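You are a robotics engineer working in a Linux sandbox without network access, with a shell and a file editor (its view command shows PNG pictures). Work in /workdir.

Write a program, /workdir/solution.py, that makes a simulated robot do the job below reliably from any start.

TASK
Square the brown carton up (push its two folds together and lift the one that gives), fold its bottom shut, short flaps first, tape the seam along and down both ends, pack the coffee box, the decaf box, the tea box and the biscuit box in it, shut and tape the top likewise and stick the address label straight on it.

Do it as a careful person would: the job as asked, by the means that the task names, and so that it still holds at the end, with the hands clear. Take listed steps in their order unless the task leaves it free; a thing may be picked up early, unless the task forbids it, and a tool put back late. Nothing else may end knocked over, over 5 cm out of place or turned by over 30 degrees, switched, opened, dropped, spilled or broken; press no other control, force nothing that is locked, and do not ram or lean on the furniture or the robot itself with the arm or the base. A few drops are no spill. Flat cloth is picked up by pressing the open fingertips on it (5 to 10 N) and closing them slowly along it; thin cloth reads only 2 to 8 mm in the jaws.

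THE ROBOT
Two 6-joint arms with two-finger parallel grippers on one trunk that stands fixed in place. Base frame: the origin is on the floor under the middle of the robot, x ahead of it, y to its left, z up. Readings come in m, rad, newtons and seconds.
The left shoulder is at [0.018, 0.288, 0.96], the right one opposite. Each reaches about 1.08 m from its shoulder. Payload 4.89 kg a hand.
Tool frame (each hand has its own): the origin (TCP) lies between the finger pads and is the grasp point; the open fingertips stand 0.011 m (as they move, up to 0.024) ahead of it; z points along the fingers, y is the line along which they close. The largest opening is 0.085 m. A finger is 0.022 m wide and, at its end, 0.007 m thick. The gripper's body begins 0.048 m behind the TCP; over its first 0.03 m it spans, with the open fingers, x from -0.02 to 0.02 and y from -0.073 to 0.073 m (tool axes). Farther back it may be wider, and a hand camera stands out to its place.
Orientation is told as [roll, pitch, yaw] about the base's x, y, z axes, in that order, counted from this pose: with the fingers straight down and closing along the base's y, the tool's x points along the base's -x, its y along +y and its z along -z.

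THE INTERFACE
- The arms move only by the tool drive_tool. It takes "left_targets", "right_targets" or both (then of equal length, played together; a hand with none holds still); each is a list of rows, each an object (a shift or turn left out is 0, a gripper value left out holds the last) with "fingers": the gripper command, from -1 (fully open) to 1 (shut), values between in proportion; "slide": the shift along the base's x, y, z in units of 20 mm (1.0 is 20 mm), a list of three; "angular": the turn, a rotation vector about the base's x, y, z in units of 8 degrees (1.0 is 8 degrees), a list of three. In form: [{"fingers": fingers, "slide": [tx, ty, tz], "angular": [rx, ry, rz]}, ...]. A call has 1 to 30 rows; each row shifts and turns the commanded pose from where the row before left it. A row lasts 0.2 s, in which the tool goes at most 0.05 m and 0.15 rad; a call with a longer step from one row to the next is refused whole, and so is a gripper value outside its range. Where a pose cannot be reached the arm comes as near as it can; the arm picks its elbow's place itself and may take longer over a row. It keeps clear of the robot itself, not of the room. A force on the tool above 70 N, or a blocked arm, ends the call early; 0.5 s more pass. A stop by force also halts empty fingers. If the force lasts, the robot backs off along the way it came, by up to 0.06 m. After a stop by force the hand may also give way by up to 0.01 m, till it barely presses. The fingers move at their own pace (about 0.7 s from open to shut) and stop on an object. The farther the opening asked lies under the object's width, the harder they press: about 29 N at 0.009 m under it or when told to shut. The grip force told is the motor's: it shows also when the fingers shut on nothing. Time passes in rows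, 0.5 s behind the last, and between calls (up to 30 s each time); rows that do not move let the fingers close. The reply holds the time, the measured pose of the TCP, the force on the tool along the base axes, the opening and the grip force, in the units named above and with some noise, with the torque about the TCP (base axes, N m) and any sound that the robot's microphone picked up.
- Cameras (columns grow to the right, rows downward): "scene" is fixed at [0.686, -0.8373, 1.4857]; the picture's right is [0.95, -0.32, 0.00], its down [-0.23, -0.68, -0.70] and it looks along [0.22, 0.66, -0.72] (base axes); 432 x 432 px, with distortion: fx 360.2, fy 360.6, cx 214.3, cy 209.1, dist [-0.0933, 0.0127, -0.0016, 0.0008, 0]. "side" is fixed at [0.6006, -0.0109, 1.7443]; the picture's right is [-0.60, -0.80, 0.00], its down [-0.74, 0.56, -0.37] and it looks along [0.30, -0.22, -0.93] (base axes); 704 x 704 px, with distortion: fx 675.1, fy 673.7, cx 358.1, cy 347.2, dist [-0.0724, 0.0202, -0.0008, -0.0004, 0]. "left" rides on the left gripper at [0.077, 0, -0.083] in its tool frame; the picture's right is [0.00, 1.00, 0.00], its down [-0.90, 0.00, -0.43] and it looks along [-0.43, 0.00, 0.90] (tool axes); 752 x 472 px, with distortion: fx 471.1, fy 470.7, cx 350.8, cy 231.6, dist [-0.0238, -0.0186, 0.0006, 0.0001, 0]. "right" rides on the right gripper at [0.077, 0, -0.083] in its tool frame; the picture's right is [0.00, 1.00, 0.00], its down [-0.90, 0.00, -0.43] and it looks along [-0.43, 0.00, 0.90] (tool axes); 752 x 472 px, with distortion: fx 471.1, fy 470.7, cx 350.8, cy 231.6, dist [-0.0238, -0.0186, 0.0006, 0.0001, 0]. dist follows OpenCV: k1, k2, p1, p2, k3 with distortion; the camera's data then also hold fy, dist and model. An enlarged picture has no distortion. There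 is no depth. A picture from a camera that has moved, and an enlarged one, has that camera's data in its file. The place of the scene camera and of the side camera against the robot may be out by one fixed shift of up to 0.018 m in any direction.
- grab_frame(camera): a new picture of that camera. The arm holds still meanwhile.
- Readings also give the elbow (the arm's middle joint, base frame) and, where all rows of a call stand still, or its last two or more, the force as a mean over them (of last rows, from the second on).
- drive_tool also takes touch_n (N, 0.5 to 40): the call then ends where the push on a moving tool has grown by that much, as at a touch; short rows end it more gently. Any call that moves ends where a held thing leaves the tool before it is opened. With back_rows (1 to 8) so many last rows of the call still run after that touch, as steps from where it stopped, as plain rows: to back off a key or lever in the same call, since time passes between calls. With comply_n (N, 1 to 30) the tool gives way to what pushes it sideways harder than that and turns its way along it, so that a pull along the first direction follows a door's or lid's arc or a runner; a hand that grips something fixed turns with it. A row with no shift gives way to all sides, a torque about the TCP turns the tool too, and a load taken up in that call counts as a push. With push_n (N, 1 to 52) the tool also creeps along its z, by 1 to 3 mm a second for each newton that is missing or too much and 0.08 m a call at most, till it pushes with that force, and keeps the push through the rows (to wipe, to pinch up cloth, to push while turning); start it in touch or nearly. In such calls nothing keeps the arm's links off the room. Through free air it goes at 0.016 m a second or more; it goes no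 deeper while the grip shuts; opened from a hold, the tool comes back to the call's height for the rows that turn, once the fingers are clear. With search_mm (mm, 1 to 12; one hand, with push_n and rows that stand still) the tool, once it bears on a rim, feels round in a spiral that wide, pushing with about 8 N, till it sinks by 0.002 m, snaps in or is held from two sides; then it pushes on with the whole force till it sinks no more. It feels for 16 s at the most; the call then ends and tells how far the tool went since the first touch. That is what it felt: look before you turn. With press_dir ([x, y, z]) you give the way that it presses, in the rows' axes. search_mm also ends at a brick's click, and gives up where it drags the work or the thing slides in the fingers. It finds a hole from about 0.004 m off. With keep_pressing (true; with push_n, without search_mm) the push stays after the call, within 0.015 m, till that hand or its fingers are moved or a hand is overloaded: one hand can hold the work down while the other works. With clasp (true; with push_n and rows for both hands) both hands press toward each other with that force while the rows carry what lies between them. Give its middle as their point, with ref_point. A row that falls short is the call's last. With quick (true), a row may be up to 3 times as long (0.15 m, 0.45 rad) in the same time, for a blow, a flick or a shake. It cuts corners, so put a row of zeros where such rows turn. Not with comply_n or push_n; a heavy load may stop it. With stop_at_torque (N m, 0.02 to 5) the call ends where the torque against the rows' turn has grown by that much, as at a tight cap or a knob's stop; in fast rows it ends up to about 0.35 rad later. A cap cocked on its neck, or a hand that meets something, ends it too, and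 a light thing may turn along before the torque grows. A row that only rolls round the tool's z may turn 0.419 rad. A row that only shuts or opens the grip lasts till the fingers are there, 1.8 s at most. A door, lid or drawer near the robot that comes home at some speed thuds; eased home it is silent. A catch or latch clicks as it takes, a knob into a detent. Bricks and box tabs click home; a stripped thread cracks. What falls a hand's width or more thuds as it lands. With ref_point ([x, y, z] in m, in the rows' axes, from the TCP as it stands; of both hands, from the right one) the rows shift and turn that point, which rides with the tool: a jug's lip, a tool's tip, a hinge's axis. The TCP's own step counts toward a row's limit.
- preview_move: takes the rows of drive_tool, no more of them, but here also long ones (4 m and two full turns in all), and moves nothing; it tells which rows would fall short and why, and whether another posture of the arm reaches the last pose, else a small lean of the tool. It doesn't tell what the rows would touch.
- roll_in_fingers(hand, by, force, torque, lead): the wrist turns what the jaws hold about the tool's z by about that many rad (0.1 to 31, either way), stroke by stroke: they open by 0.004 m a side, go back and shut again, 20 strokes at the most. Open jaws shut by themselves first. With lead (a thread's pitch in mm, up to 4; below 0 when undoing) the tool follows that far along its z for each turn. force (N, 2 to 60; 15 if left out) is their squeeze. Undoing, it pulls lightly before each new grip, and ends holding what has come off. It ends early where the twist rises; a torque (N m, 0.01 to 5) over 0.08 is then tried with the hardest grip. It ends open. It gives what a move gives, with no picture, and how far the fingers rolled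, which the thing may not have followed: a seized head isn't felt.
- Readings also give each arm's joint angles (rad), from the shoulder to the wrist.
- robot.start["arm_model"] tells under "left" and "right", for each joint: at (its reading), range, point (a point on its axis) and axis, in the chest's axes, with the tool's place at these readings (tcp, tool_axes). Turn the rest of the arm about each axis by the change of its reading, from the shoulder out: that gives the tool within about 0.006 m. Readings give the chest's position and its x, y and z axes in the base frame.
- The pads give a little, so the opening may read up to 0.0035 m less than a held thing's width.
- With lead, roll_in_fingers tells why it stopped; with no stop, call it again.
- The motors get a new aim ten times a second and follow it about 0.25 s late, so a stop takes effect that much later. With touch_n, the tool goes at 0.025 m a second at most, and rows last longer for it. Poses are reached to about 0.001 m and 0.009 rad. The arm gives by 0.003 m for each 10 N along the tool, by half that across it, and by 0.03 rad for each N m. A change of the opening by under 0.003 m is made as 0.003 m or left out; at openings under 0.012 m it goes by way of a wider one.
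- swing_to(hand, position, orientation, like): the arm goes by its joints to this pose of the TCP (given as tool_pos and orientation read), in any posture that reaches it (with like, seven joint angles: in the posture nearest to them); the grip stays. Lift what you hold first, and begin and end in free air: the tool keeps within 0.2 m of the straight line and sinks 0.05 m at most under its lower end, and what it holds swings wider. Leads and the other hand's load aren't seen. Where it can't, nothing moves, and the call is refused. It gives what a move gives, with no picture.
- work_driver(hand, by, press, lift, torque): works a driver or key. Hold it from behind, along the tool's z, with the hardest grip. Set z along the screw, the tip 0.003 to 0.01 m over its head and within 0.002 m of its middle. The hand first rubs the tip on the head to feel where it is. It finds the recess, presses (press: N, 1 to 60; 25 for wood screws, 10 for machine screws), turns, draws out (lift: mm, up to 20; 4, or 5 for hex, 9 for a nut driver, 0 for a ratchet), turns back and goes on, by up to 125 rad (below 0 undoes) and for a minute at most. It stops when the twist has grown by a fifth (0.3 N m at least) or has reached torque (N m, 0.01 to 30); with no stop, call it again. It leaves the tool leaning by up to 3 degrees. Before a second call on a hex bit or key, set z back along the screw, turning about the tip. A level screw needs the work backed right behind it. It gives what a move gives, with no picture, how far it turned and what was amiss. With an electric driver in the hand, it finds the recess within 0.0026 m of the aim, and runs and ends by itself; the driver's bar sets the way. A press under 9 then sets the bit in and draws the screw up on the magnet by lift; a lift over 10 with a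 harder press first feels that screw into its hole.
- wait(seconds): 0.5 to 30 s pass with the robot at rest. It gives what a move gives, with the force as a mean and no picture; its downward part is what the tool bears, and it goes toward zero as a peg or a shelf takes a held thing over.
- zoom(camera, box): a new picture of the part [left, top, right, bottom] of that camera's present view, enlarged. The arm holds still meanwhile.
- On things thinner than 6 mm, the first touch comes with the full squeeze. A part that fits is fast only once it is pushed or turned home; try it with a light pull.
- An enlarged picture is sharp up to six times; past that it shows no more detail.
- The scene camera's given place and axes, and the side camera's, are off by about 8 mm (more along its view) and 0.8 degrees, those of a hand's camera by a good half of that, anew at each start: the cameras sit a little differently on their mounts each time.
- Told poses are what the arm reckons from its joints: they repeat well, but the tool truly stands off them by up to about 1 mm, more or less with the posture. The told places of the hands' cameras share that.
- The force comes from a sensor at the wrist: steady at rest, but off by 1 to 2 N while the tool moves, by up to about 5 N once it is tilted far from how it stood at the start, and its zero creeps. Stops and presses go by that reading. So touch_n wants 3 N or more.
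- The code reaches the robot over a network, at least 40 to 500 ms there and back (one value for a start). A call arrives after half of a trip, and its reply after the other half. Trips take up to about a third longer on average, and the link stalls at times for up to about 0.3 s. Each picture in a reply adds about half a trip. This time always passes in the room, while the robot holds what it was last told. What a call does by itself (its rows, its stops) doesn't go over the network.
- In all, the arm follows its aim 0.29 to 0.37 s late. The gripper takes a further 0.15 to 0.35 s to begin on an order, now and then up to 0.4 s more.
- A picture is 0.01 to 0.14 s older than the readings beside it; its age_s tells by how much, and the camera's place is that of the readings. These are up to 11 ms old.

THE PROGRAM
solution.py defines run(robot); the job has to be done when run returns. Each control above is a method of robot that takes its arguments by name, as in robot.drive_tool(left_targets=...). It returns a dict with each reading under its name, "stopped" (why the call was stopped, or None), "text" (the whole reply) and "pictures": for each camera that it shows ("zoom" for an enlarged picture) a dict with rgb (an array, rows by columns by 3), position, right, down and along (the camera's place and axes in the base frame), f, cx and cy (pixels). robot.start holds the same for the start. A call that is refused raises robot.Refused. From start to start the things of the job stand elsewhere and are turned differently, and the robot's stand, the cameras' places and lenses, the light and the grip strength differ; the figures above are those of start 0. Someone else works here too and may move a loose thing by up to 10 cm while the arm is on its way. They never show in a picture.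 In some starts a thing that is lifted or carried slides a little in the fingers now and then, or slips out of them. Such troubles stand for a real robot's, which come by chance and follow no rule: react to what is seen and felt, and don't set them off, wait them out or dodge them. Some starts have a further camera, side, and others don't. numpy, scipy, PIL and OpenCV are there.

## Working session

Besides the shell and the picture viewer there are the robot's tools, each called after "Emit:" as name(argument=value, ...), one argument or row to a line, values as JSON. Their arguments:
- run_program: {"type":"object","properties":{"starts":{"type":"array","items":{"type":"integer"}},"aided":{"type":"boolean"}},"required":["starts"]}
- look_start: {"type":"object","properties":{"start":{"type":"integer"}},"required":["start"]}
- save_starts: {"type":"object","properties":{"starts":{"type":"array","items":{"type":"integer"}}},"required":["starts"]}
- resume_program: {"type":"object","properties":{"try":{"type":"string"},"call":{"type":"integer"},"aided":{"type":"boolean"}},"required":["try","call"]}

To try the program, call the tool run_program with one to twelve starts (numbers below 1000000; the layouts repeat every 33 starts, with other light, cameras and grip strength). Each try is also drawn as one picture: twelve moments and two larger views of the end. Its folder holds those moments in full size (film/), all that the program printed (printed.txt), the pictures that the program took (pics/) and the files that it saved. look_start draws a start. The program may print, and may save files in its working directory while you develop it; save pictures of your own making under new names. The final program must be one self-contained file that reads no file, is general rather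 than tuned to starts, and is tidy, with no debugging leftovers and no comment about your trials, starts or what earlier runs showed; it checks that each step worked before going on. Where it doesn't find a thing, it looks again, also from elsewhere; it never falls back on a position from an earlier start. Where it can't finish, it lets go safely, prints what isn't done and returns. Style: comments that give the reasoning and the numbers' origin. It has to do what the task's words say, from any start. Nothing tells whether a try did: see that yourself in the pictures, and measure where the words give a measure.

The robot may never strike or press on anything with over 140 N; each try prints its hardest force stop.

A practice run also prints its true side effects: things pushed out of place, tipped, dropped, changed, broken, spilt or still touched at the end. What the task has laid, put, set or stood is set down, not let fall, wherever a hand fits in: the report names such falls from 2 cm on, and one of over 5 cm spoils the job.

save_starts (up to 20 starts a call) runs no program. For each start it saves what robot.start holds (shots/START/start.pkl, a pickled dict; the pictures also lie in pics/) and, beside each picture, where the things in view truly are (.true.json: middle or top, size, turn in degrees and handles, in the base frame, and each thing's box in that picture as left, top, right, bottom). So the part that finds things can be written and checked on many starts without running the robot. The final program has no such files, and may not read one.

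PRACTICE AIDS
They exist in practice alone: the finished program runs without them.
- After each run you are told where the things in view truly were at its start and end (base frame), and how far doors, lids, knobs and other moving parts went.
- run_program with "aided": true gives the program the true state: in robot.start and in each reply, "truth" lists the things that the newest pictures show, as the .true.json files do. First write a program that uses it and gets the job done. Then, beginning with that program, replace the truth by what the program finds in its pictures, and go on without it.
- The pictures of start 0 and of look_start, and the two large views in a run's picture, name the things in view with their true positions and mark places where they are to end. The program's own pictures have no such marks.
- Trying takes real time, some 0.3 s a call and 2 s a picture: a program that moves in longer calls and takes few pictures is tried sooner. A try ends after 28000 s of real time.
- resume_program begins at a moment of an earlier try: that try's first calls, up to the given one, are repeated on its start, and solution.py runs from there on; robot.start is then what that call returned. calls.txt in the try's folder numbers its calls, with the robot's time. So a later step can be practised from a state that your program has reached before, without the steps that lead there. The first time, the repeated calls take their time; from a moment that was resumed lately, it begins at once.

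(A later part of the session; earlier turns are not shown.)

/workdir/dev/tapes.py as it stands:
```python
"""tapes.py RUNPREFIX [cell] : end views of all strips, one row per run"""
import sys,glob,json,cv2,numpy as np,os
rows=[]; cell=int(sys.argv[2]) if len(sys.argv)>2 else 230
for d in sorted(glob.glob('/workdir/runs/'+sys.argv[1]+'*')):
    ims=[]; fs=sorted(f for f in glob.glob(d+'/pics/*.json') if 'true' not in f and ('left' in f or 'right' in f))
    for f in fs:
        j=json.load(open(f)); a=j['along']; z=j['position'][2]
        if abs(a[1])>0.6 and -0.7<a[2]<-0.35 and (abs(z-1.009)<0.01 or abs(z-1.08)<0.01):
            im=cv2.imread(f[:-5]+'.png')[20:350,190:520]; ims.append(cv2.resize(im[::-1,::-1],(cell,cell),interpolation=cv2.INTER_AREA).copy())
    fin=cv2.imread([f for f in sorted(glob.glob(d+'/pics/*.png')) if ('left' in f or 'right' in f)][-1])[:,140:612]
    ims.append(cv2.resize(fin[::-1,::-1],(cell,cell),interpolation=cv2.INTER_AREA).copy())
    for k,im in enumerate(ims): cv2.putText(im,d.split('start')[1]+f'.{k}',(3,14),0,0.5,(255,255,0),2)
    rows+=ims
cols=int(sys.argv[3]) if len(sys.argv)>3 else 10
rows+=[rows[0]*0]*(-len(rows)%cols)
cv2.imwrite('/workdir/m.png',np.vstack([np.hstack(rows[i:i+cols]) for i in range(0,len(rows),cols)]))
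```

View /workdir/m.png

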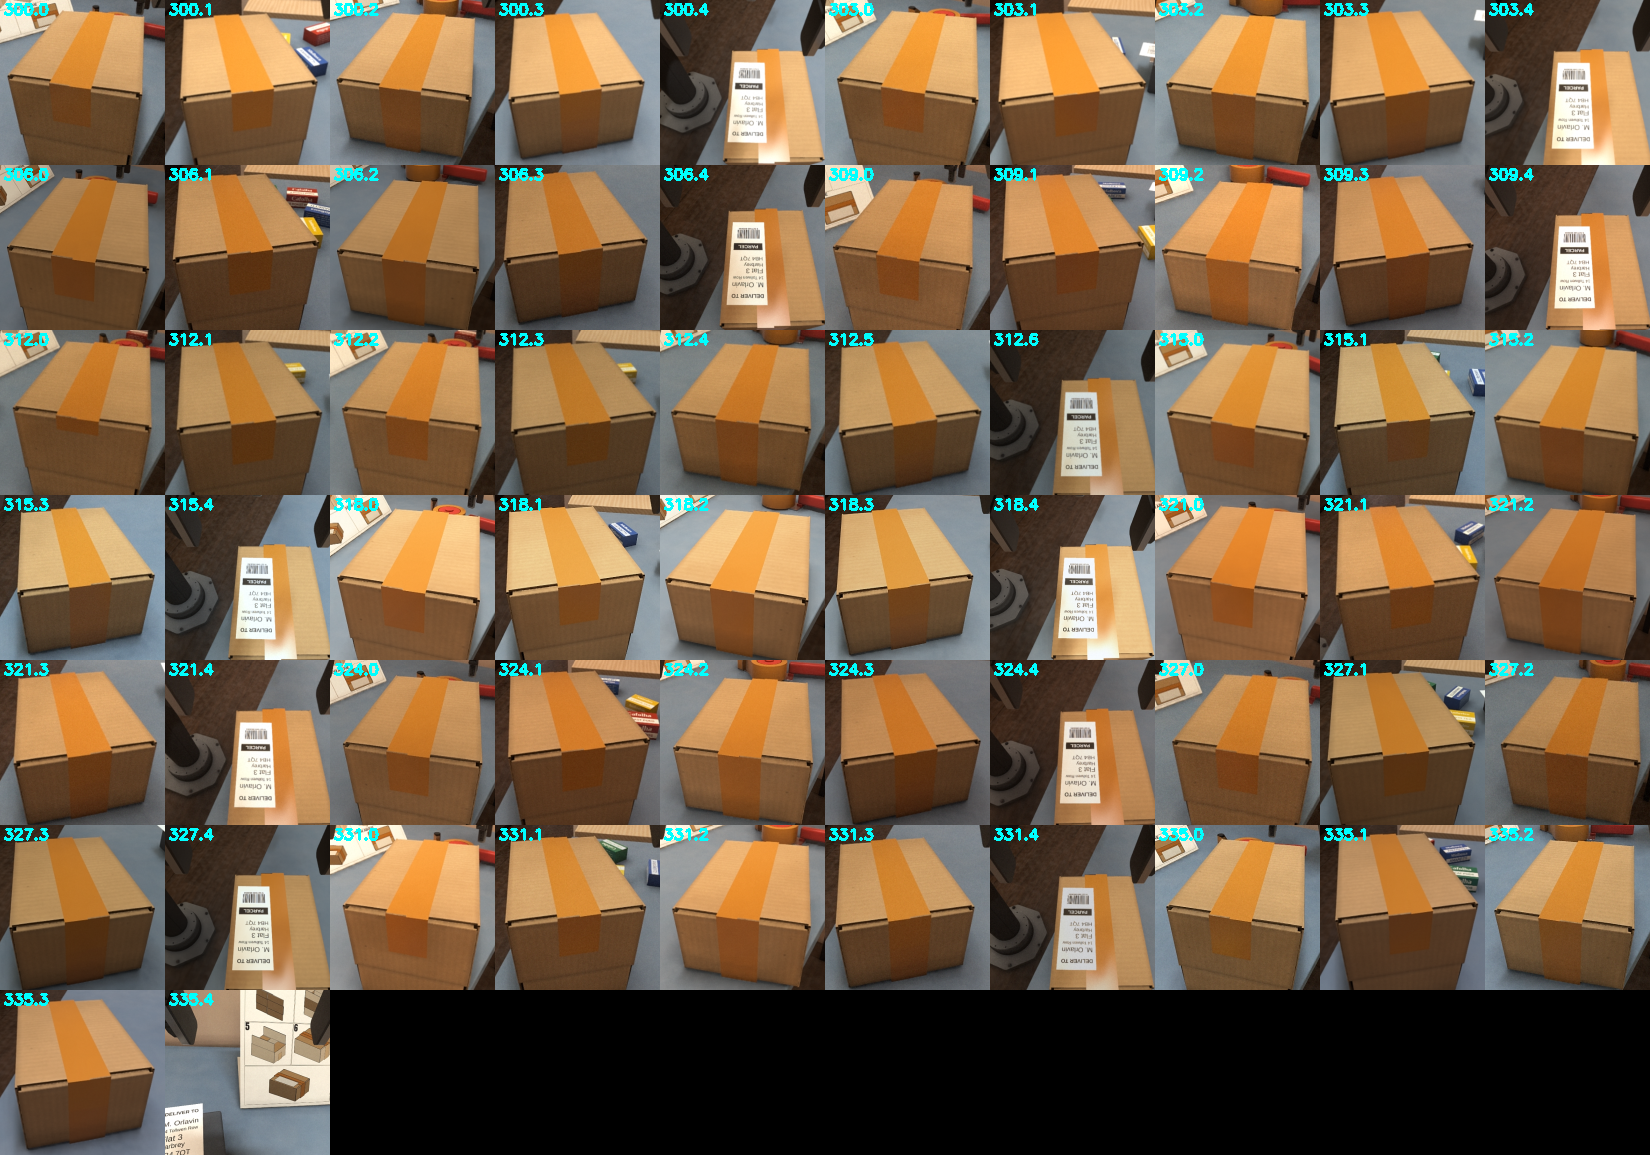

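```bash
cd /workdir && cp -r src src_v8 && python3 dev/build.py final && cp solution.py final_v8.py && diff final_v7.py final_v8.py
```

```text
770a771,787
>     def is_no_paper(self, name, pictures, place, parts):
>         """Whether a fit is more than a corner of the instruction sheet, which is as white as the label or a glaring box.
> 
>         The label has the feeder on both sides, which is darker than the bench by a quarter or more.
>         A box shows its own colour over at least a tenth of its outline. Half of either is asked for.
>         """
>         def within(images, outline):
>             return np.concatenate([image[(picture.outline(map(place.points, outline)) > 0) & picture.clear]
>                                    for picture, image in zip(pictures, images)])
> 
>         if name == "label":
>             flanks = (within([picture.light for picture in pictures],
>                              [corners((-0.03, 0.05), (side * 0.038, side * 0.05), [LABEL_HEIGHT])]) for side in (1, -1))
>             return all(np.sum(light < -0.14) > 0.5 * len(light) for light in flanks)
>         colour = within([picture.evidence(name, white=0) for picture in pictures], parts)
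>         return np.sum(colour > 0) > 0.05 * len(colour)
> 
795c812,814
<             fits.append((self.place(values), agreement))
---
>             place = self.place(values)
>             agreement = agreement if self.is_no_paper(name, pictures, place, parts) else -1.0
>             fits.append((place, agreement))
```

Emit:
run_program(
  starts=[335],
)

```text
start 335: the program ran to its end; ended at 1040 s after 387 calls; force stops 0; side effects: none; picture: runs/061_start335/film.png
truly, at the start (base frame, m): brown carton middle [0.728, -0.055, 0.742], turned -97.0 degrees; coffee box middle [0.634, 0.326, 0.761], turned 51.0 degrees; brown carton inside top [0.684, -0.05, 0.818], turned -97.0 degrees; decaf box middle [0.732, 0.151, 0.761], turned 6.0 degrees; tea box middle [0.612, 0.12, 0.76], turned 166.0 degrees; biscuit box middle [0.751, 0.304, 0.759], turned 29.0 degrees; address label middle [0.916, 0.122, 0.815], turned -81.0 degrees; brown carton back bottom flap middle [0.621, -0.193, 0.751], turned to 0.0 degrees (shut 90.0, open 0.0); brown carton front bottom flap middle [0.64, -0.044, 0.742], turned to 0.0 degrees (shut 90.0, open 0.0); brown carton right bottom flap middle [0.621, -0.228, 0.744], turned to -0.0 degrees (shut 90.0, open 0.0); brown carton left bottom flap middle [0.648, -0.01, 0.748], turned to 0.0 degrees (shut 90.0, open 0.0); brown carton back wall middle [0.71, -0.204, 0.751], turned to 178.0 degrees (shut 90.0, open 0.0); brown carton right wall middle [0.705, -0.239, 0.744], turned to 2.0 degrees (shut 90.0, open 0.0); brown carton left wall middle [0.732, -0.02, 0.748], turned to 2.0 degrees (shut 90.0, open 0.0); brown carton back top flap middle [0.798, -0.215, 0.751], turned to 0.0 degrees (shut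 90.0, open 0.0); brown carton right top flap middle [0.79, -0.249, 0.744], turned to -0.0 degrees (shut 90.0, open 0.0)
truly, at the end (base frame, m): coffee box middle [0.617, -0.048, 0.768], turned 109.0 degrees; brown carton inside top [0.635, -0.089, 0.748], turned -71.0 degrees; decaf box middle [0.649, -0.139, 0.768], turned -71.0 degrees; tea box middle [0.619, -0.051, 0.809], turned -71.0 degrees; biscuit box middle [0.65, -0.137, 0.808], turned -71.0 degrees; address label middle [0.598, -0.104, 0.845], turned -161.0 degrees; brown carton right top flap middle [0.659, -0.16, 0.839], turned to 89.8 degrees (shut 90.0, open 0.0)
truly, parts that move: brown carton back bottom flap turns from 90 (shut) to 0 (open) degrees: 0 at the start, -0.4 to 90.3 on the way, 90 at the end; brown carton front bottom flap turns from 90 (shut) to 0 (open) degrees: 0 at the start, 0 to 90.3 on the way, 90 at the end; brown carton right bottom flap turns from 90 (shut) to 0 (open) degrees: -0 at the start, -0 to 131.4 on the way, 89.7 at the end; brown carton left bottom flap turns from 90 (shut) to 0 (open) degrees: 0 at the start, 0 to 122.7 on the way, 89.7 at the end; brown carton back wall turns from 90 (shut) to 0 (open) degrees: 178 at the start, 63 to 178 on the way, 90.9 at the end; brown carton right wall turns from 90 (shut) to 0 (open) degrees: 2 at the start, 2 to 117 on the way, 89.1 at the end; brown carton left wall turns from 90 (shut) to 0 (open) degrees: 2 at the start, 2 to 117 on the way, 89.1 at the end; brown carton back top flap turns from 90 (shut) to 0 (open) degrees: 0 at the start, 0 to 90.3 on the way, 90.1 at the end
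All steps are done.
```

Emit:
run_program(
  starts=[404,413,415,416,418,419,421,422,424,425,427,428],
)

```text
start 404: the program ran to its end; ended at 1336 s after 487 calls; force stops 0; side effects: none; picture: runs/062_start404/film.png
truly, at the start (base frame, m): brown carton middle [0.756, -0.195, 0.742], turned -94.0 degrees; coffee box middle [0.895, 0.176, 0.761], turned -3.0 degrees; brown carton inside top [0.712, -0.192, 0.818], turned -94.0 degrees; decaf box middle [0.759, 0.237, 0.761], turned -168.0 degrees; tea box middle [0.777, -0.013, 0.76], turned 119.0 degrees; biscuit box middle [0.665, 0.154, 0.759], turned -88.0 degrees; address label middle [0.921, -0.01, 0.815], turned -105.0 degrees; brown carton back bottom flap middle [0.658, -0.339, 0.751], turned to 0.0 degrees (shut 90.0, open 0.0); brown carton back wall middle [0.747, -0.344, 0.751], turned to 178.0 degrees (shut 90.0, open 0.0); brown carton front bottom flap middle [0.668, -0.189, 0.742], turned to 0.0 degrees (shut 90.0, open 0.0); brown carton left bottom flap middle [0.674, -0.154, 0.748], turned to 0.0 degrees (shut 90.0, open 0.0); brown carton back top flap middle [0.835, -0.35, 0.751], turned to 0.0 degrees (shut 90.0, open 0.0); brown carton left wall middle [0.759, -0.16, 0.748], turned to 2.0 degrees (shut 90.0, open 0.0); brown carton front top flap middle [0.845, -0.2, 0.742], turned to 0.0 degrees (shut 90.0, open 0.0); brown carton left top flap middle [0.843, -0.165, 0.748], turned to 0.0 degrees (shut 90.0, open 0.0); red tape gun middle [0.779, -0.645, 0.769], turned 24.0 degrees
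truly, at the end (base frame, m): brown carton middle [0.752, -0.15, 0.793], turned -71.0 degrees; coffee box middle [0.662, -0.131, 0.768], turned 110.0 degrees; brown carton inside top [0.68, -0.176, 0.748], turned -71.0 degrees; decaf box middle [0.694, -0.225, 0.768], turned 110.0 degrees; tea box middle [0.663, -0.132, 0.809], turned -71.0 degrees; biscuit box middle [0.693, -0.224, 0.808], turned 110.0 degrees; address label middle [0.647, -0.191, 0.845], turned -157.0 degrees; brown carton back top flap middle [0.644, -0.191, 0.843], turned to 89.9 degrees (shut 90.0, open 0.0); brown carton right top flap middle [0.704, -0.247, 0.839], turned to 89.7 degrees (shut 90.0, open 0.0); brown carton back wall middle [0.608, -0.203, 0.792], turned to 91.0 degrees (shut 90.0, open 0.0)
truly, parts that move: brown carton back bottom flap turns from 90 (shut) to 0 (open) degrees: 0 at the start, -0.4 to 90.3 on the way, 90 at the end; brown carton back wall turns from 90 (shut) to 0 (open) degrees: 178 at the start, 82.9 to 178 on the way, 91 at the end; brown carton front bottom flap turns from 90 (shut) to 0 (open) degrees: 0 at the start, -0.1 to 90.3 on the way, 90 at the end; brown carton left bottom flap turns from 90 (shut) to 0 (open) degrees: 0 at the start, 0 to 127.1 on the way, 89.7 at the end; brown carton back top flap turns from 90 (shut) to 0 (open) degrees: 0 at the start, 0 to 90.3 on the way, 89.9 at the end; brown carton left wall turns from 90 (shut) to 0 (open) degrees: 2 at the start, 2 to 97.1 on the way, 89 at the end; brown carton front top flap turns from 90 (shut) to 0 (open) degrees: 0 at the start, -0.2 to 90.3 on the way, 89.9 at the end; brown carton left top flap turns from 90 (shut) to 0 (open) degrees: 0 at the start, 0 to 90 on the way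, 89.7 at the end
All steps are done.

start 413: the program ran to its end; ended at 1030 s after 354 calls; force stops 0; side effects: none; picture: runs/062_start413/film.png
truly, at the start (base frame, m): brown carton middle [0.78, -0.151, 0.742], turned -103.0 degrees; coffee box middle [0.737, 0.061, 0.761], turned -173.0 degrees; brown carton inside top [0.737, -0.141, 0.818], turned -103.0 degrees; decaf box middle [0.755, 0.196, 0.761], turned -64.0 degrees; tea box middle [0.831, 0.324, 0.76], turned -58.0 degrees; biscuit box middle [0.944, 0.309, 0.759], turned 1.0 degrees; address label middle [0.919, 0.127, 0.815], turned -77.0 degrees; brown carton front bottom flap middle [0.694, -0.131, 0.742], turned to 0.0 degrees (shut 90.0, open 0.0); brown carton left bottom flap middle [0.706, -0.097, 0.748], turned to 0.0 degrees (shut 90.0, open 0.0); brown carton back bottom flap middle [0.659, -0.277, 0.751], turned to 0.0 degrees (shut 90.0, open 0.0); brown carton right bottom flap middle [0.654, -0.312, 0.744], turned to -0.0 degrees (shut 90.0, open 0.0); brown carton left wall middle [0.788, -0.117, 0.748], turned to 2.0 degrees (shut 90.0, open 0.0); brown carton back wall middle [0.745, -0.297, 0.751], turned to 178.0 degrees (shut 90.0, open 0.0); brown carton right wall middle [0.737, -0.332, 0.744], turned to 2.0 degrees (shut 90.0, open 0.0); brown carton left top flap middle [0.871, -0.137, 0.748], turned to 0.0 degrees (shut 90.0, open 0.0); brown carton front top flap middle [0.866, -0.172, 0.742], turned to 0.0 degrees (shut 90.0, open 0.0)
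truly, at the end (base frame, m): brown carton middle [0.799, -0.1, 0.793], turned -71.0 degrees; coffee box middle [0.709, -0.079, 0.768], turned -72.0 degrees; brown carton inside top [0.727, -0.125, 0.748], turned -71.0 degrees; decaf box middle [0.742, -0.176, 0.768], turned -71.0 degrees; tea box middle [0.71, -0.082, 0.809], turned 109.0 degrees; biscuit box middle [0.741, -0.174, 0.808], turned -72.0 degrees; address label middle [0.692, -0.141, 0.845], turned -161.0 degrees
truly, parts that move: brown carton front bottom flap turns from 90 (shut) to 0 (open) degrees: 0 at the start, -0.1 to 90.3 on the way, 89.9 at the end; brown carton left bottom flap turns from 90 (shut) to 0 (open) degrees: 0 at the start, 0 to 131 on the way, 89.7 at the end; brown carton back bottom flap turns from 90 (shut) to 0 (open) degrees: 0 at the start, -0.7 to 90.3 on the way, 89.9 at the end; brown carton right bottom flap turns from 90 (shut) to 0 (open) degrees: -0 at the start, -0 to 122.3 on the way, 89.7 at the end; brown carton left wall turns from 90 (shut) to 0 (open) degrees: 2 at the start, 2 to 97.6 on the way, 89 at the end; brown carton back wall turns from 90 (shut) to 0 (open) degrees: 178 at the start, 82.4 to 178 on the way, 91 at the end; brown carton right wall turns from 90 (shut) to 0 (open) degrees: 2 at the start, 2 to 97.6 on the way, 89 at the end; brown carton left top flap turns from 90 (shut) to 0 (open) degrees: 0 at the start, 0 to 90 on the way, 89.8 at the end
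All steps are done.

start 415: the program ran to its end; ended at 1190 s after 390 calls; force stops 0; side effects: none; picture: runs/062_start415/film.png
truly, at the start (base frame, m): brown carton middle [0.853, -0.135, 0.742], turned -96.0 degrees; coffee box middle [0.708, 0.052, 0.761], turned 48.0 degrees; brown carton inside top [0.809, -0.13, 0.818], turned -96.0 degrees; decaf box middle [0.701, 0.218, 0.761], turned 43.0 degrees; tea box middle [0.839, 0.112, 0.76], turned -22.0 degrees; biscuit box middle [0.862, 0.248, 0.759], turned -136.0 degrees; address label middle [0.986, 0.119, 0.815], turned -87.0 degrees; brown carton back bottom flap middle [0.749, -0.274, 0.751], turned to 0.0 degrees (shut 90.0, open 0.0); brown carton front bottom flap middle [0.765, -0.125, 0.742], turned to 0.0 degrees (shut 90.0, open 0.0); brown carton back wall middle [0.837, -0.284, 0.751], turned to 178.0 degrees (shut 90.0, open 0.0); brown carton left bottom flap middle [0.773, -0.091, 0.748], turned to 0.0 degrees (shut 90.0, open 0.0); brown carton left wall middle [0.857, -0.1, 0.748], turned to 2.0 degrees (shut 90.0, open 0.0); brown carton back top flap middle [0.925, -0.294, 0.751], turned to 0.0 degrees (shut 90.0, open 0.0)
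truly, at the end (base frame, m): brown carton middle [0.805, -0.096, 0.793], turned -72.0 degrees; coffee box middle [0.713, -0.079, 0.768], turned 108.0 degrees; brown carton inside top [0.733, -0.12, 0.748], turned -72.0 degrees; decaf box middle [0.746, -0.172, 0.768], turned -72.0 degrees; tea box middle [0.714, -0.078, 0.809], turned 108.0 degrees; biscuit box middle [0.748, -0.172, 0.808], turned 108.0 degrees; address label middle [0.698, -0.136, 0.845], turned -160.0 degrees
truly, parts that move: brown carton back bottom flap turns from 90 (shut) to 0 (open) degrees: 0 at the start, -0.6 to 90.3 on the way, 90 at the end; brown carton front bottom flap turns from 90 (shut) to 0 (open) degrees: 0 at the start, 0 to 90.3 on the way, 90 at the end; brown carton back wall turns from 90 (shut) to 0 (open) degrees: 178 at the start, 70.7 to 178 on the way, 91.1 at the end; brown carton left bottom flap turns from 90 (shut) to 0 (open) degrees: 0 at the start, 0 to 126.1 on the way, 89.7 at the end; brown carton left wall turns from 90 (shut) to 0 (open) degrees: 2 at the start, 2 to 109.3 on the way, 88.9 at the end; brown carton back top flap turns from 90 (shut) to 0 (open) degrees: 0 at the start, -0.1 to 90.3 on the way, 90.1 at the end; brown carton right bottom flap turns from 90 (shut) to 0 (open) degrees: -0 at the start, -0 to 125.7 on the way, 89.7 at the end; brown carton left top flap turns from 90 (shut) to 0 (open) degrees: 0 at the start, 0 to 90 on the way, 89.8 at the end
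Could not shut and tape the bottom: the tape gun does not sit well in the fingers.
All steps are done.

start 416: the program ran to its end; ended at 1005 s after 361 calls; force stops 0; side effects: none; picture: runs/062_start416/film.png
truly, at the start (base frame, m): brown carton middle [0.792, -0.11, 0.742], turned -90.0 degrees; coffee box middle [0.765, 0.074, 0.761], turned 126.0 degrees; brown carton inside top [0.747, -0.11, 0.818], turned -90.0 degrees; decaf box middle [0.638, 0.266, 0.761], turned -108.0 degrees; tea box middle [0.778, 0.191, 0.76], turned -151.0 degrees; biscuit box middle [0.893, 0.245, 0.759], turned 40.0 degrees; address label middle [0.933, 0.12, 0.815], turned -90.0 degrees; brown carton back bottom flap middle [0.704, -0.26, 0.751], turned to 0.0 degrees (shut 90.0, open 0.0); brown carton right bottom flap middle [0.708, -0.295, 0.744], turned to -0.0 degrees (shut 90.0, open 0.0); brown carton back wall middle [0.793, -0.26, 0.751], turned to 178.0 degrees (shut 90.0, open 0.0); brown carton right wall middle [0.793, -0.295, 0.744], turned to 2.0 degrees (shut 90.0, open 0.0); brown carton right top flap middle [0.878, -0.294, 0.744], turned to -0.0 degrees (shut 90.0, open 0.0); red tape gun middle [0.789, -0.506, 0.769], turned 10.0 degrees; brown carton back top flap middle [0.882, -0.259, 0.751], turned to 0.0 degrees (shut 90.0, open 0.0); brown carton front bottom flap middle [0.703, -0.11, 0.742], turned to 0.0 degrees (shut 90.0, open 0.0); brown carton left bottom flap middle [0.707, -0.075, 0.748], turned to 0.0 degrees (shut 90.0, open 0.0)
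truly, at the end (base frame, m): brown carton middle [0.752, -0.101, 0.793], turned -71.0 degrees; coffee box middle [0.662, -0.084, 0.768], turned -70.0 degrees; brown carton inside top [0.68, -0.126, 0.748], turned -71.0 degrees; decaf box middle [0.696, -0.177, 0.768], turned 110.0 degrees; tea box middle [0.664, -0.085, 0.809], turned -70.0 degrees; biscuit box middle [0.696, -0.177, 0.808], turned 109.0 degrees; address label middle [0.645, -0.142, 0.845], turned -161.0 degrees; brown carton right top flap middle [0.704, -0.197, 0.839], turned to 89.8 degrees (shut 90.0, open 0.0); brown carton back top flap middle [0.644, -0.141, 0.843], turned to 90.1 degrees (shut 90.0, open 0.0)
truly, parts that move: brown carton back bottom flap turns from 90 (shut) to 0 (open) degrees: 0 at the start, -0.5 to 90.3 on the way, 90 at the end; brown carton right bottom flap turns from 90 (shut) to 0 (open) degrees: -0 at the start, -0 to 127.2 on the way, 89.7 at the end; brown carton back wall turns from 90 (shut) to 0 (open) degrees: 178 at the start, 82.5 to 178 on the way, 90.9 at the end; brown carton right wall turns from 90 (shut) to 0 (open) degrees: 2 at the start, 2 to 97.5 on the way, 89.1 at the end; brown carton right top flap turns from 90 (shut) to 0 (open) degrees: -0 at the start, -0 to 90 on the way, 89.8 at the end; brown carton back top flap turns from 90 (shut) to 0 (open) degrees: 0 at the start, 0 to 90.3 on the way, 90.1 at the end; brown carton front bottom flap turns from 90 (shut) to 0 (open) degrees: 0 at the start, 0 to 90.3 on the way, 90 at the end; brown carton left bottom flap turns from 90 (shut) to 0 (open) degrees: 0 at the start, 0 to 126.7 on the way, 89.7 at the end
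All steps are done.

start 418: the program ran to its end; ended at 1069 s after 372 calls; force stops 0; side effects: none; picture: runs/062_start418/film.png
truly, at the start (base frame, m): brown carton middle [0.778, -0.114, 0.742], turned -75.0 degrees; coffee box middle [0.699, 0.354, 0.761], turned -179.0 degrees; brown carton inside top [0.735, -0.126, 0.818], turned -75.0 degrees; decaf box middle [0.681, 0.194, 0.761], turned 135.0 degrees; tea box middle [0.708, 0.083, 0.76], turned 7.0 degrees; biscuit box middle [0.812, 0.169, 0.759], turned -140.0 degrees; address label middle [0.955, 0.156, 0.815], turned -105.0 degrees; brown carton back bottom flap middle [0.73, -0.282, 0.751], turned to 0.0 degrees (shut 90.0, open 0.0); brown carton back wall middle [0.816, -0.259, 0.751], turned to 178.0 degrees (shut 90.0, open 0.0); brown carton front bottom flap middle [0.692, -0.137, 0.742], turned to 0.0 degrees (shut 90.0, open 0.0); brown carton left bottom flap middle [0.686, -0.102, 0.748], turned to 0.0 degrees (shut 90.0, open 0.0); red tape gun middle [0.814, -0.439, 0.769], turned 10.0 degrees; brown carton left wall middle [0.769, -0.08, 0.748], turned to 2.0 degrees (shut 90.0, open 0.0); brown carton back top flap middle [0.902, -0.236, 0.751], turned to 0.0 degrees (shut 90.0, open 0.0); brown carton front top flap middle [0.863, -0.091, 0.742], turned to 0.0 degrees (shut 90.0, open 0.0); brown carton left top flap middle [0.851, -0.058, 0.748], turned to 0.0 degrees (shut 90.0, open 0.0)
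truly, at the end (base frame, m): brown carton middle [0.75, -0.037, 0.793], turned -70.0 degrees; coffee box middle [0.659, -0.016, 0.768], turned -71.0 degrees; brown carton inside top [0.678, -0.063, 0.748], turned -70.0 degrees; decaf box middle [0.696, -0.117, 0.768], turned 110.0 degrees; tea box middle [0.659, -0.017, 0.809], turned -70.0 degrees; biscuit box middle [0.693, -0.111, 0.808], turned 110.0 degrees; address label middle [0.644, -0.08, 0.845], turned -161.0 degrees
truly, parts that move: brown carton back bottom flap turns from 90 (shut) to 0 (open) degrees: 0 at the start, -0.5 to 90.3 on the way, 90 at the end; brown carton back wall turns from 90 (shut) to 0 (open) degrees: 178 at the start, 82.3 to 178 on the way, 91 at the end; brown carton front bottom flap turns from 90 (shut) to 0 (open) degrees: 0 at the start, -0.1 to 90.3 on the way, 90 at the end; brown carton left bottom flap turns from 90 (shut) to 0 (open) degrees: 0 at the start, 0 to 128 on the way, 89.7 at the end; brown carton left wall turns from 90 (shut) to 0 (open) degrees: 2 at the start, 2 to 97.7 on the way, 89 at the end; brown carton back top flap turns from 90 (shut) to 0 (open) degrees: 0 at the start, -0.4 to 90.3 on the way, 90.1 at the end; brown carton front top flap turns from 90 (shut) to 0 (open) degrees: 0 at the start, -0.2 to 90.3 on the way, 90.1 at the end; brown carton left top flap turns from 90 (shut) to 0 (open) degrees: 0 at the start, 0 to 90 on the way, 89.8 at the end
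Could not pack the boxes: the right hand has lost what it carried.
All steps are done.

start 419: the program ran to its end; ended at 1139 s after 381 calls; force stops 0; side effects: none; picture: runs/062_start419/film.png
truly, at the start (base frame, m): brown carton middle [0.77, -0.205, 0.742], turned -90.0 degrees; coffee box middle [0.665, -0.005, 0.761], turned -86.0 degrees; brown carton inside top [0.725, -0.205, 0.818], turned -90.0 degrees; decaf box middle [0.692, 0.114, 0.761], turned 28.0 degrees; tea box middle [0.784, -0.03, 0.76], turned -175.0 degrees; biscuit box middle [0.82, 0.146, 0.759], turned 52.0 degrees; address label middle [0.933, 0.02, 0.815], turned -90.0 degrees; brown carton front bottom flap middle [0.681, -0.205, 0.742], turned to 0.0 degrees (shut 90.0, open 0.0); brown carton back bottom flap middle [0.681, -0.355, 0.751], turned to 0.0 degrees (shut 90.0, open 0.0); brown carton left bottom flap middle [0.685, -0.17, 0.748], turned to 0.0 degrees (shut 90.0, open 0.0); brown carton right bottom flap middle [0.685, -0.39, 0.744], turned to -0.0 degrees (shut 90.0, open 0.0); brown carton back wall middle [0.77, -0.355, 0.751], turned to 178.0 degrees (shut 90.0, open 0.0); brown carton left wall middle [0.77, -0.17, 0.748], turned to 2.0 degrees (shut 90.0, open 0.0); brown carton right wall middle [0.77, -0.39, 0.744], turned to 2.0 degrees (shut 90.0, open 0.0); brown carton left top flap middle [0.855, -0.17, 0.748], turned to 0.0 degrees (shut 90.0, open 0.0); brown carton front top flap middle [0.859, -0.205, 0.742], turned to 0.0 degrees (shut 90.0, open 0.0)
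truly, at the end (base frame, m): brown carton middle [0.751, -0.145, 0.792], turned -70.0 degrees; coffee box middle [0.66, -0.126, 0.768], turned 110.0 degrees; brown carton inside top [0.679, -0.171, 0.748], turned -70.0 degrees; decaf box middle [0.695, -0.221, 0.768], turned -70.0 degrees; tea box middle [0.661, -0.128, 0.809], turned 110.0 degrees; biscuit box middle [0.695, -0.219, 0.808], turned 110.0 degrees; address label middle [0.645, -0.19, 0.845], turned -158.0 degrees; brown carton back top flap middle [0.643, -0.187, 0.843], turned to 90.1 degrees (shut 90.0, open 0.0); brown carton right top flap middle [0.704, -0.242, 0.839], turned to 89.8 degrees (shut 90.0, open 0.0); brown carton back wall middle [0.607, -0.2, 0.792], turned to 91.1 degrees (shut 90.0, open 0.0)
truly, parts that move: brown carton front bottom flap turns from 90 (shut) to 0 (open) degrees: 0 at the start, 0 to 90.3 on the way, 90 at the end; brown carton back bottom flap turns from 90 (shut) to 0 (open) degrees: 0 at the start, -0.6 to 90.3 on the way, 90 at the end; brown carton left bottom flap turns from 90 (shut) to 0 (open) degrees: 0 at the start, 0 to 127.7 on the way, 89.7 at the end; brown carton right bottom flap turns from 90 (shut) to 0 (open) degrees: -0 at the start, -0 to 124.5 on the way, 89.7 at the end; brown carton back wall turns from 90 (shut) to 0 (open) degrees: 178 at the start, 82.9 to 178 on the way, 91.1 at the end; brown carton left wall turns from 90 (shut) to 0 (open) degrees: 2 at the start, 2 to 97.1 on the way, 88.9 at the end; brown carton right wall turns from 90 (shut) to 0 (open) degrees: 2 at the start, 2 to 97.1 on the way, 88.9 at the end; brown carton left top flap turns from 90 (shut) to 0 (open) degrees: 0 at the start, 0 to 90 on the way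, 89.8 at the end
All steps are done.

start 421: the program ran to its end; ended at 1054 s after 365 calls; force stops 0; side effects: none; picture: runs/062_start421/film.png
truly, at the start (base frame, m): brown carton middle [0.746, -0.197, 0.742], turned -85.0 degrees; coffee box middle [0.64, 0.007, 0.761], turned -83.0 degrees; brown carton inside top [0.702, -0.201, 0.818], turned -85.0 degrees; decaf box middle [0.644, 0.165, 0.761], turned 28.0 degrees; tea box middle [0.804, 0.045, 0.76], turned 138.0 degrees; biscuit box middle [0.822, 0.189, 0.759], turned -38.0 degrees; address label middle [0.926, 0.067, 0.815], turned -89.0 degrees; brown carton back bottom flap middle [0.67, -0.354, 0.751], turned to 0.0 degrees (shut 90.0, open 0.0); brown carton back wall middle [0.758, -0.346, 0.751], turned to 178.0 degrees (shut 90.0, open 0.0); brown carton front bottom flap middle [0.657, -0.204, 0.742], turned to 0.0 degrees (shut 90.0, open 0.0); brown carton back top flap middle [0.847, -0.339, 0.751], turned to 0.0 degrees (shut 90.0, open 0.0); brown carton left bottom flap middle [0.658, -0.169, 0.748], turned to 0.0 degrees (shut 90.0, open 0.0); brown carton left wall middle [0.743, -0.162, 0.748], turned to 2.0 degrees (shut 90.0, open 0.0); brown carton front top flap middle [0.834, -0.19, 0.742], turned to 0.0 degrees (shut 90.0, open 0.0); brown carton left top flap middle [0.828, -0.155, 0.748], turned to 0.0 degrees (shut 90.0, open 0.0); red tape gun middle [0.801, -0.593, 0.769], turned 13.0 degrees
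truly, at the end (base frame, m): brown carton middle [0.745, -0.142, 0.793], turned -70.0 degrees; coffee box middle [0.656, -0.122, 0.768], turned 110.0 degrees; brown carton inside top [0.673, -0.168, 0.748], turned -70.0 degrees; decaf box middle [0.689, -0.214, 0.768], turned -70.0 degrees; tea box middle [0.657, -0.124, 0.809], turned -70.0 degrees; biscuit box middle [0.689, -0.215, 0.808], turned -71.0 degrees; address label middle [0.64, -0.18, 0.845], turned -160.0 degrees; brown carton back top flap middle [0.638, -0.183, 0.843], turned to 90.1 degrees (shut 90.0, open 0.0); brown carton right top flap middle [0.698, -0.238, 0.839], turned to 89.8 degrees (shut 90.0, open 0.0); brown carton back wall middle [0.602, -0.196, 0.792], turned to 91.0 degrees (shut 90.0, open 0.0); brown carton right wall middle [0.711, -0.274, 0.792], turned to 89.0 degrees (shut 90.0, open 0.0)
truly, parts that move: brown carton back bottom flap turns from 90 (shut) to 0 (open) degrees: 0 at the start, 0 to 90.3 on the way, 90 at the end; brown carton back wall turns from 90 (shut) to 0 (open) degrees: 178 at the start, 61.2 to 178 on the way, 91 at the end; brown carton front bottom flap turns from 90 (shut) to 0 (open) degrees: 0 at the start, -0.1 to 90.3 on the way, 90 at the end; brown carton back top flap turns from 90 (shut) to 0 (open) degrees: 0 at the start, 0 to 90.3 on the way, 90.1 at the end; brown carton left bottom flap turns from 90 (shut) to 0 (open) degrees: 0 at the start, 0 to 122.3 on the way, 89.7 at the end; brown carton left wall turns from 90 (shut) to 0 (open) degrees: 2 at the start, 2 to 118.8 on the way, 89 at the end; brown carton front top flap turns from 90 (shut) to 0 (open) degrees: 0 at the start, -0.4 to 90.3 on the way, 90.1 at the end; brown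 carton left top flap turns from 90 (shut) to 0 (open) degrees: 0 at the start, 0 to 90 on the way, 89.8 at the end
All steps are done.

start 422: the program ran to its end; ended at 1174 s after 388 calls; force stops 0; side effects: none; picture: runs/062_start422/film.png
truly, at the start (base frame, m): brown carton middle [0.607, -0.28, 0.742], turned -84.0 degrees; coffee box middle [0.623, -0.093, 0.761], turned -140.0 degrees; brown carton inside top [0.563, -0.284, 0.818], turned -84.0 degrees; decaf box middle [0.634, 0.051, 0.761], turned 128.0 degrees; tea box middle [0.694, 0.16, 0.76], turned 168.0 degrees; biscuit box middle [0.885, 0.057, 0.759], turned 180.0 degrees; address label middle [0.877, -0.06, 0.815], turned -111.0 degrees; brown carton back wall middle [0.621, -0.429, 0.751], turned to 178.0 degrees (shut 90.0, open 0.0); brown carton back top flap middle [0.71, -0.42, 0.751], turned to 0.0 degrees (shut 90.0, open 0.0); brown carton back bottom flap middle [0.533, -0.437, 0.751], turned to 0.0 degrees (shut 90.0, open 0.0); brown carton front top flap middle [0.695, -0.271, 0.742], turned to 0.0 degrees (shut 90.0, open 0.0); brown carton left wall middle [0.604, -0.245, 0.748], turned to 2.0 degrees (shut 90.0, open 0.0); brown carton front bottom flap middle [0.519, -0.288, 0.742], turned to 0.0 degrees (shut 90.0, open 0.0); brown carton left top flap middle [0.688, -0.236, 0.748], turned to 0.0 degrees (shut 90.0, open 0.0); brown carton left bottom flap middle [0.519, -0.253, 0.748], turned to 0.0 degrees (shut 90.0, open 0.0); label feeder middle [0.88, -0.061, 0.777], turned -111.0 degrees
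truly, at the end (base frame, m): brown carton middle [0.649, -0.171, 0.792], turned -71.0 degrees; coffee box middle [0.561, -0.151, 0.768], turned -72.0 degrees; brown carton inside top [0.576, -0.196, 0.748], turned -71.0 degrees; decaf box middle [0.592, -0.248, 0.768], turned 109.0 degrees; tea box middle [0.56, -0.151, 0.809], turned -72.0 degrees; biscuit box middle [0.593, -0.246, 0.808], turned 109.0 degrees; address label middle [0.541, -0.212, 0.845], turned -161.0 degrees; brown carton right top flap middle [0.6, -0.267, 0.839], turned to 89.8 degrees (shut 90.0, open 0.0); brown carton back top flap middle [0.54, -0.211, 0.843], turned to 90.1 degrees (shut 90.0, open 0.0); brown carton right wall middle [0.612, -0.303, 0.792], turned to 88.9 degrees (shut 90.0, open 0.0); brown carton back wall middle [0.504, -0.224, 0.792], turned to 91.1 degrees (shut 90.0, open 0.0); brown carton front top flap middle [0.612, -0.184, 0.843], turned to 90.1 degrees (shut 90.0, open 0.0); brown carton left top flap middle [0.553, -0.128, 0.839], turned to 89.8 degrees (shut 90.0, open 0.0)
truly, parts that move: brown carton back wall turns from 90 (shut) to 0 (open) degrees: 178 at the start, 82.4 to 178 on the way, 91.1 at the end; brown carton back top flap turns from 90 (shut) to 0 (open) degrees: 0 at the start, 0 to 90.3 on the way, 90.1 at the end; brown carton back bottom flap turns from 90 (shut) to 0 (open) degrees: 0 at the start, -0.5 to 90.3 on the way, 90 at the end; brown carton front top flap turns from 90 (shut) to 0 (open) degrees: 0 at the start, -0.1 to 90.3 on the way, 90.1 at the end; brown carton left wall turns from 90 (shut) to 0 (open) degrees: 2 at the start, 2 to 97.6 on the way, 88.9 at the end; brown carton front bottom flap turns from 90 (shut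) to 0 (open) degrees: 0 at the start, -0.1 to 90.3 on the way, 90 at the end; brown carton left top flap turns from 90 (shut) to 0 (open) degrees: 0 at the start, 0 to 90 on the way, 89.8 at the end; brown carton left bottom flap turns from 90 (shut) to 0 (open) degrees: 0 at the start, 0 to 127.1 on the way, 89.7 at the end
All steps are done.

start 424: the program ran to its end; ended at 1203 s after 439 calls; force stops 0; side effects: none; picture: runs/062_start424/film.png
truly, at the start (base frame, m): brown carton middle [0.75, -0.149, 0.742], turned -90.0 degrees; coffee box middle [0.704, 0.284, 0.761], turned -4.0 degrees; brown carton inside top [0.706, -0.149, 0.818], turned -90.0 degrees; decaf box middle [0.734, 0.062, 0.761], turned 85.0 degrees; tea box middle [0.9, 0.183, 0.76], turned -107.0 degrees; biscuit box middle [0.815, 0.165, 0.759], turned 103.0 degrees; address label middle [0.966, 0.036, 0.815], turned -73.0 degrees; brown carton back bottom flap middle [0.661, -0.298, 0.751], turned to 0.0 degrees (shut 90.0, open 0.0); brown carton back wall middle [0.75, -0.299, 0.751], turned to 178.0 degrees (shut 90.0, open 0.0); brown carton front bottom flap middle [0.661, -0.149, 0.742], turned to 0.0 degrees (shut 90.0, open 0.0); brown carton left bottom flap middle [0.665, -0.113, 0.748], turned to 0.0 degrees (shut 90.0, open 0.0); brown carton back top flap middle [0.838, -0.299, 0.751], turned to 0.0 degrees (shut 90.0, open 0.0); brown carton left wall middle [0.75, -0.114, 0.748], turned to 2.0 degrees (shut 90.0, open 0.0); brown carton front top flap middle [0.839, -0.149, 0.742], turned to 0.0 degrees (shut 90.0, open 0.0); brown carton left top flap middle [0.835, -0.114, 0.748], turned to 0.0 degrees (shut 90.0, open 0.0);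 red tape gun middle [0.812, -0.522, 0.769], turned -8.0 degrees
truly, at the end (base frame, m): brown carton middle [0.753, -0.126, 0.792], turned -73.0 degrees; coffee box middle [0.667, -0.108, 0.768], turned 108.0 degrees; brown carton inside top [0.679, -0.148, 0.748], turned -73.0 degrees; decaf box middle [0.694, -0.196, 0.768], turned -73.0 degrees; tea box middle [0.667, -0.109, 0.809], turned -72.0 degrees; biscuit box middle [0.695, -0.193, 0.808], turned 108.0 degrees; address label middle [0.646, -0.167, 0.845], turned -162.0 degrees; brown carton right top flap middle [0.7, -0.219, 0.839], turned to 89.8 degrees (shut 90.0, open 0.0); brown carton back top flap middle [0.643, -0.161, 0.843], turned to 90.1 degrees (shut 90.0, open 0.0)
truly, parts that move: brown carton back bottom flap turns from 90 (shut) to 0 (open) degrees: 0 at the start, -0.4 to 90.3 on the way, 90 at the end; brown carton back wall turns from 90 (shut) to 0 (open) degrees: 178 at the start, 70.5 to 178 on the way, 91 at the end; brown carton front bottom flap turns from 90 (shut) to 0 (open) degrees: 0 at the start, 0 to 90.3 on the way, 89.9 at the end; brown carton left bottom flap turns from 90 (shut) to 0 (open) degrees: 0 at the start, 0 to 125.7 on the way, 89.7 at the end; brown carton back top flap turns from 90 (shut) to 0 (open) degrees: 0 at the start, 0 to 90.3 on the way, 90.1 at the end; brown carton left wall turns from 90 (shut) to 0 (open) degrees: 2 at the start, 2 to 109.5 on the way, 89 at the end; brown carton front top flap turns from 90 (shut) to 0 (open) degrees: 0 at the start, -0.4 to 90.3 on the way, 90.1 at the end; brown carton left top flap turns from 90 (shut) to 0 (open) degrees: 0 at the start, 0 to 90 on the way, 89.8 at the end
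Could not pack the boxes: the left hand has lost what it carried.
Could not shut and tape the top: the right hand has lost what it carried.
Could not shut and tape the top: the tape gun is out of reach.
All steps are done.

start 425: the program ran to its end; ended at 1182 s after 425 calls; force stops 0; side effects: none; picture: runs/062_start425/film.png
truly, at the start (base frame, m): brown carton middle [0.841, -0.305, 0.742], turned -94.0 degrees; coffee box middle [0.86, 0.052, 0.761], turned -15.0 degrees; brown carton inside top [0.797, -0.302, 0.818], turned -94.0 degrees; decaf box middle [0.75, 0.17, 0.761], turned -130.0 degrees; tea box middle [0.874, -0.061, 0.76], turned -58.0 degrees; biscuit box middle [0.763, -0.086, 0.759], turned -59.0 degrees; address label middle [1.04, 0.055, 0.815], turned -69.0 degrees; brown carton back bottom flap middle [0.743, -0.448, 0.751], turned to 0.0 degrees (shut 90.0, open 0.0); brown carton front bottom flap middle [0.753, -0.299, 0.742], turned to 0.0 degrees (shut 90.0, open 0.0); brown carton right bottom flap middle [0.744, -0.484, 0.744], turned to -0.0 degrees (shut 90.0, open 0.0); brown carton left bottom flap middle [0.759, -0.264, 0.748], turned to 0.0 degrees (shut 90.0, open 0.0); brown carton back wall middle [0.831, -0.455, 0.751], turned to 178.0 degrees (shut 90.0, open 0.0); brown carton left wall middle [0.844, -0.27, 0.748], turned to 2.0 degrees (shut 90.0, open 0.0); brown carton back top flap middle [0.92, -0.461, 0.751], turned to 0.0 degrees (shut 90.0, open 0.0); brown carton front top flap middle [0.93, -0.311, 0.742], turned to 0.0 degrees (shut 90.0, open 0.0); brown carton left top flap middle [0.929, -0.276, 0.748], turned to 0.0 degrees (shut 90.0, open 0.0)
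truly, at the end (base frame, m): brown carton middle [0.85, -0.154, 0.793], turned -71.0 degrees; coffee box middle [0.758, -0.135, 0.768], turned 109.0 degrees; brown carton inside top [0.778, -0.179, 0.748], turned -71.0 degrees; decaf box middle [0.792, -0.228, 0.768], turned 109.0 degrees; tea box middle [0.761, -0.136, 0.809], turned 109.0 degrees; biscuit box middle [0.792, -0.229, 0.808], turned -71.0 degrees; address label middle [0.743, -0.195, 0.845], turned -162.0 degrees
truly, parts that move: brown carton back bottom flap turns from 90 (shut) to 0 (open) degrees: 0 at the start, 0 to 90.3 on the way, 89.9 at the end; brown carton front bottom flap turns from 90 (shut) to 0 (open) degrees: 0 at the start, 0 to 90.4 on the way, 89.9 at the end; brown carton right bottom flap turns from 90 (shut) to 0 (open) degrees: -0 at the start, -0 to 125.2 on the way, 89.7 at the end; brown carton left bottom flap turns from 90 (shut) to 0 (open) degrees: 0 at the start, 0 to 128.9 on the way, 89.7 at the end; brown carton back wall turns from 90 (shut) to 0 (open) degrees: 178 at the start, 63.4 to 178 on the way, 91 at the end; brown carton left wall turns from 90 (shut) to 0 (open) degrees: 2 at the start, 2 to 116.6 on the way, 89 at the end; brown carton back top flap turns from 90 (shut) to 0 (open) degrees: 0 at the start, 0 to 90.3 on the way, 90.1 at the end; brown carton front top flap turns from 90 (shut) to 0 (open) degrees: 0 at the start, -0.7 to 90.3 on the way, 90.1 at the end
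All steps are done.

start 427: the program ran to its end; ended at 1064 s after 380 calls; force stops 0; side effects: none; picture: runs/062_start427/film.png
truly, at the start (base frame, m): brown carton middle [0.695, -0.137, 0.742], turned -59.0 degrees; coffee box middle [0.623, 0.073, 0.761], turned 168.0 degrees; brown carton inside top [0.657, -0.16, 0.818], turned -59.0 degrees; decaf box middle [0.741, 0.125, 0.761], turned -8.0 degrees; tea box middle [0.93, 0.021, 0.76], turned -4.0 degrees; biscuit box middle [0.655, 0.258, 0.759], turned -53.0 degrees; address label middle [0.872, 0.167, 0.815], turned -101.0 degrees; brown carton front bottom flap middle [0.619, -0.183, 0.742], turned to 0.0 degrees (shut 90.0, open 0.0); brown carton left bottom flap middle [0.604, -0.151, 0.748], turned to 0.0 degrees (shut 90.0, open 0.0); brown carton back bottom flap middle [0.697, -0.312, 0.751], turned to 0.0 degrees (shut 90.0, open 0.0); brown carton left wall middle [0.677, -0.107, 0.748], turned to 2.0 degrees (shut 90.0, open 0.0); brown carton right bottom flap middle [0.718, -0.34, 0.744], turned to -0.0 degrees (shut 90.0, open 0.0); brown carton back wall middle [0.773, -0.266, 0.751], turned to 178.0 degrees (shut 90.0, open 0.0); brown carton left top flap middle [0.75, -0.063, 0.748], turned to 0.0 degrees (shut 90.0, open 0.0); brown carton front top flap middle [0.771, -0.091, 0.742], turned to 0.0 degrees (shut 90.0, open 0.0); label feeder middle [0.875, 0.166, 0.777], turned -101.0 degrees
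truly, at the end (base frame, m): coffee box middle [0.611, -0.082, 0.768], turned -69.0 degrees; brown carton inside top [0.63, -0.124, 0.748], turned -70.0 degrees; decaf box middle [0.647, -0.175, 0.768], turned -70.0 degrees; tea box middle [0.612, -0.081, 0.809], turned 110.0 degrees; biscuit box middle [0.647, -0.176, 0.808], turned -70.0 degrees; address label middle [0.597, -0.142, 0.845], turned -159.0 degrees; brown carton right top flap middle [0.655, -0.195, 0.839], turned to 89.8 degrees (shut 90.0, open 0.0); brown carton back top flap middle [0.594, -0.139, 0.843], turned to 90.1 degrees (shut 90.0, open 0.0); brown carton right wall middle [0.668, -0.23, 0.792], turned to 89.1 degrees (shut 90.0, open 0.0)
truly, parts that move: brown carton front bottom flap turns from 90 (shut) to 0 (open) degrees: 0 at the start, -0.1 to 90.3 on the way, 90 at the end; brown carton left bottom flap turns from 90 (shut) to 0 (open) degrees: 0 at the start, 0 to 127.7 on the way, 89.7 at the end; brown carton back bottom flap turns from 90 (shut) to 0 (open) degrees: 0 at the start, -0.5 to 90.3 on the way, 90 at the end; brown carton left wall turns from 90 (shut) to 0 (open) degrees: 2 at the start, 2 to 97.8 on the way, 89.1 at the end; brown carton right bottom flap turns from 90 (shut) to 0 (open) degrees: -0 at the start, -0 to 124.7 on the way, 89.7 at the end; brown carton back wall turns from 90 (shut) to 0 (open) degrees: 178 at the start, 82.2 to 178 on the way, 90.9 at the end; brown carton left top flap turns from 90 (shut) to 0 (open) degrees: 0 at the start, 0 to 90 on the way, 89.8 at the end; brown carton front top flap turns from 90 (shut) to 0 (open) degrees: 0 at the start, -0.3 to 90.3 on the way, 90.1 at the end
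All steps are done.

start 428: the program ran to its end; ended at 1076 s after 383 calls; force stops 0; side effects: none; picture: runs/062_start428/film.png
truly, at the start (base frame, m): brown carton middle [0.724, -0.234, 0.742], turned -79.0 degrees; coffee box middle [0.917, 0.078, 0.761], turned -87.0 degrees; brown carton inside top [0.68, -0.243, 0.818], turned -79.0 degrees; decaf box middle [0.731, 0.104, 0.761], turned 114.0 degrees; tea box middle [0.904, -0.082, 0.76], turned 56.0 degrees; biscuit box middle [0.732, -0.044, 0.759], turned 60.0 degrees; address label middle [1.036, -0.045, 0.815], turned -111.0 degrees; brown carton front bottom flap middle [0.636, -0.252, 0.742], turned to 0.0 degrees (shut 90.0, open 0.0); brown carton back bottom flap middle [0.666, -0.399, 0.751], turned to 0.0 degrees (shut 90.0, open 0.0); brown carton left bottom flap middle [0.633, -0.217, 0.748], turned to 0.0 degrees (shut 90.0, open 0.0); brown carton left wall middle [0.717, -0.2, 0.748], turned to 2.0 degrees (shut 90.0, open 0.0); brown carton back wall middle [0.753, -0.381, 0.751], turned to 178.0 degrees (shut 90.0, open 0.0)
truly, at the end (base frame, m): brown carton middle [0.798, -0.097, 0.793], turned -71.0 degrees; coffee box middle [0.706, -0.076, 0.768], turned 109.0 degrees; brown carton inside top [0.726, -0.122, 0.748], turned -71.0 degrees; decaf box middle [0.74, -0.172, 0.768], turned 109.0 degrees; tea box middle [0.708, -0.075, 0.809], turned 109.0 degrees; biscuit box middle [0.74, -0.172, 0.808], turned -71.0 degrees; address label middle [0.691, -0.14, 0.845], turned -161.0 degrees
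truly, parts that move: brown carton front bottom flap turns from 90 (shut) to 0 (open) degrees: 0 at the start, -0.9 to 90.3 on the way, 89.9 at the end; brown carton back bottom flap turns from 90 (shut) to 0 (open) degrees: 0 at the start, -0.6 to 90.3 on the way, 89.9 at the end; brown carton left bottom flap turns from 90 (shut) to 0 (open) degrees: 0 at the start, 0 to 127 on the way, 89.7 at the end; brown carton left wall turns from 90 (shut) to 0 (open) degrees: 2 at the start, 2 to 97.7 on the way, 89.1 at the end; brown carton back wall turns from 90 (shut) to 0 (open) degrees: 178 at the start, 82.3 to 178 on the way, 90.9 at the end; brown carton left top flap turns from 90 (shut) to 0 (open) degrees: 0 at the start, 0 to 90 on the way, 89.8 at the end; brown carton front top flap turns from 90 (shut) to 0 (open) degrees: 0 at the start, -0.3 to 90.3 on the way, 90.1 at the end; brown carton back top flap turns from 90 (shut) to 0 (open) degrees: 0 at the start, 0 to 90.3 on the way, 90.1 at the end
All steps are done.
```

```bash
cd /workdir && python3 dev/tapes.py 062 165 10
```

```text
(no output)
```

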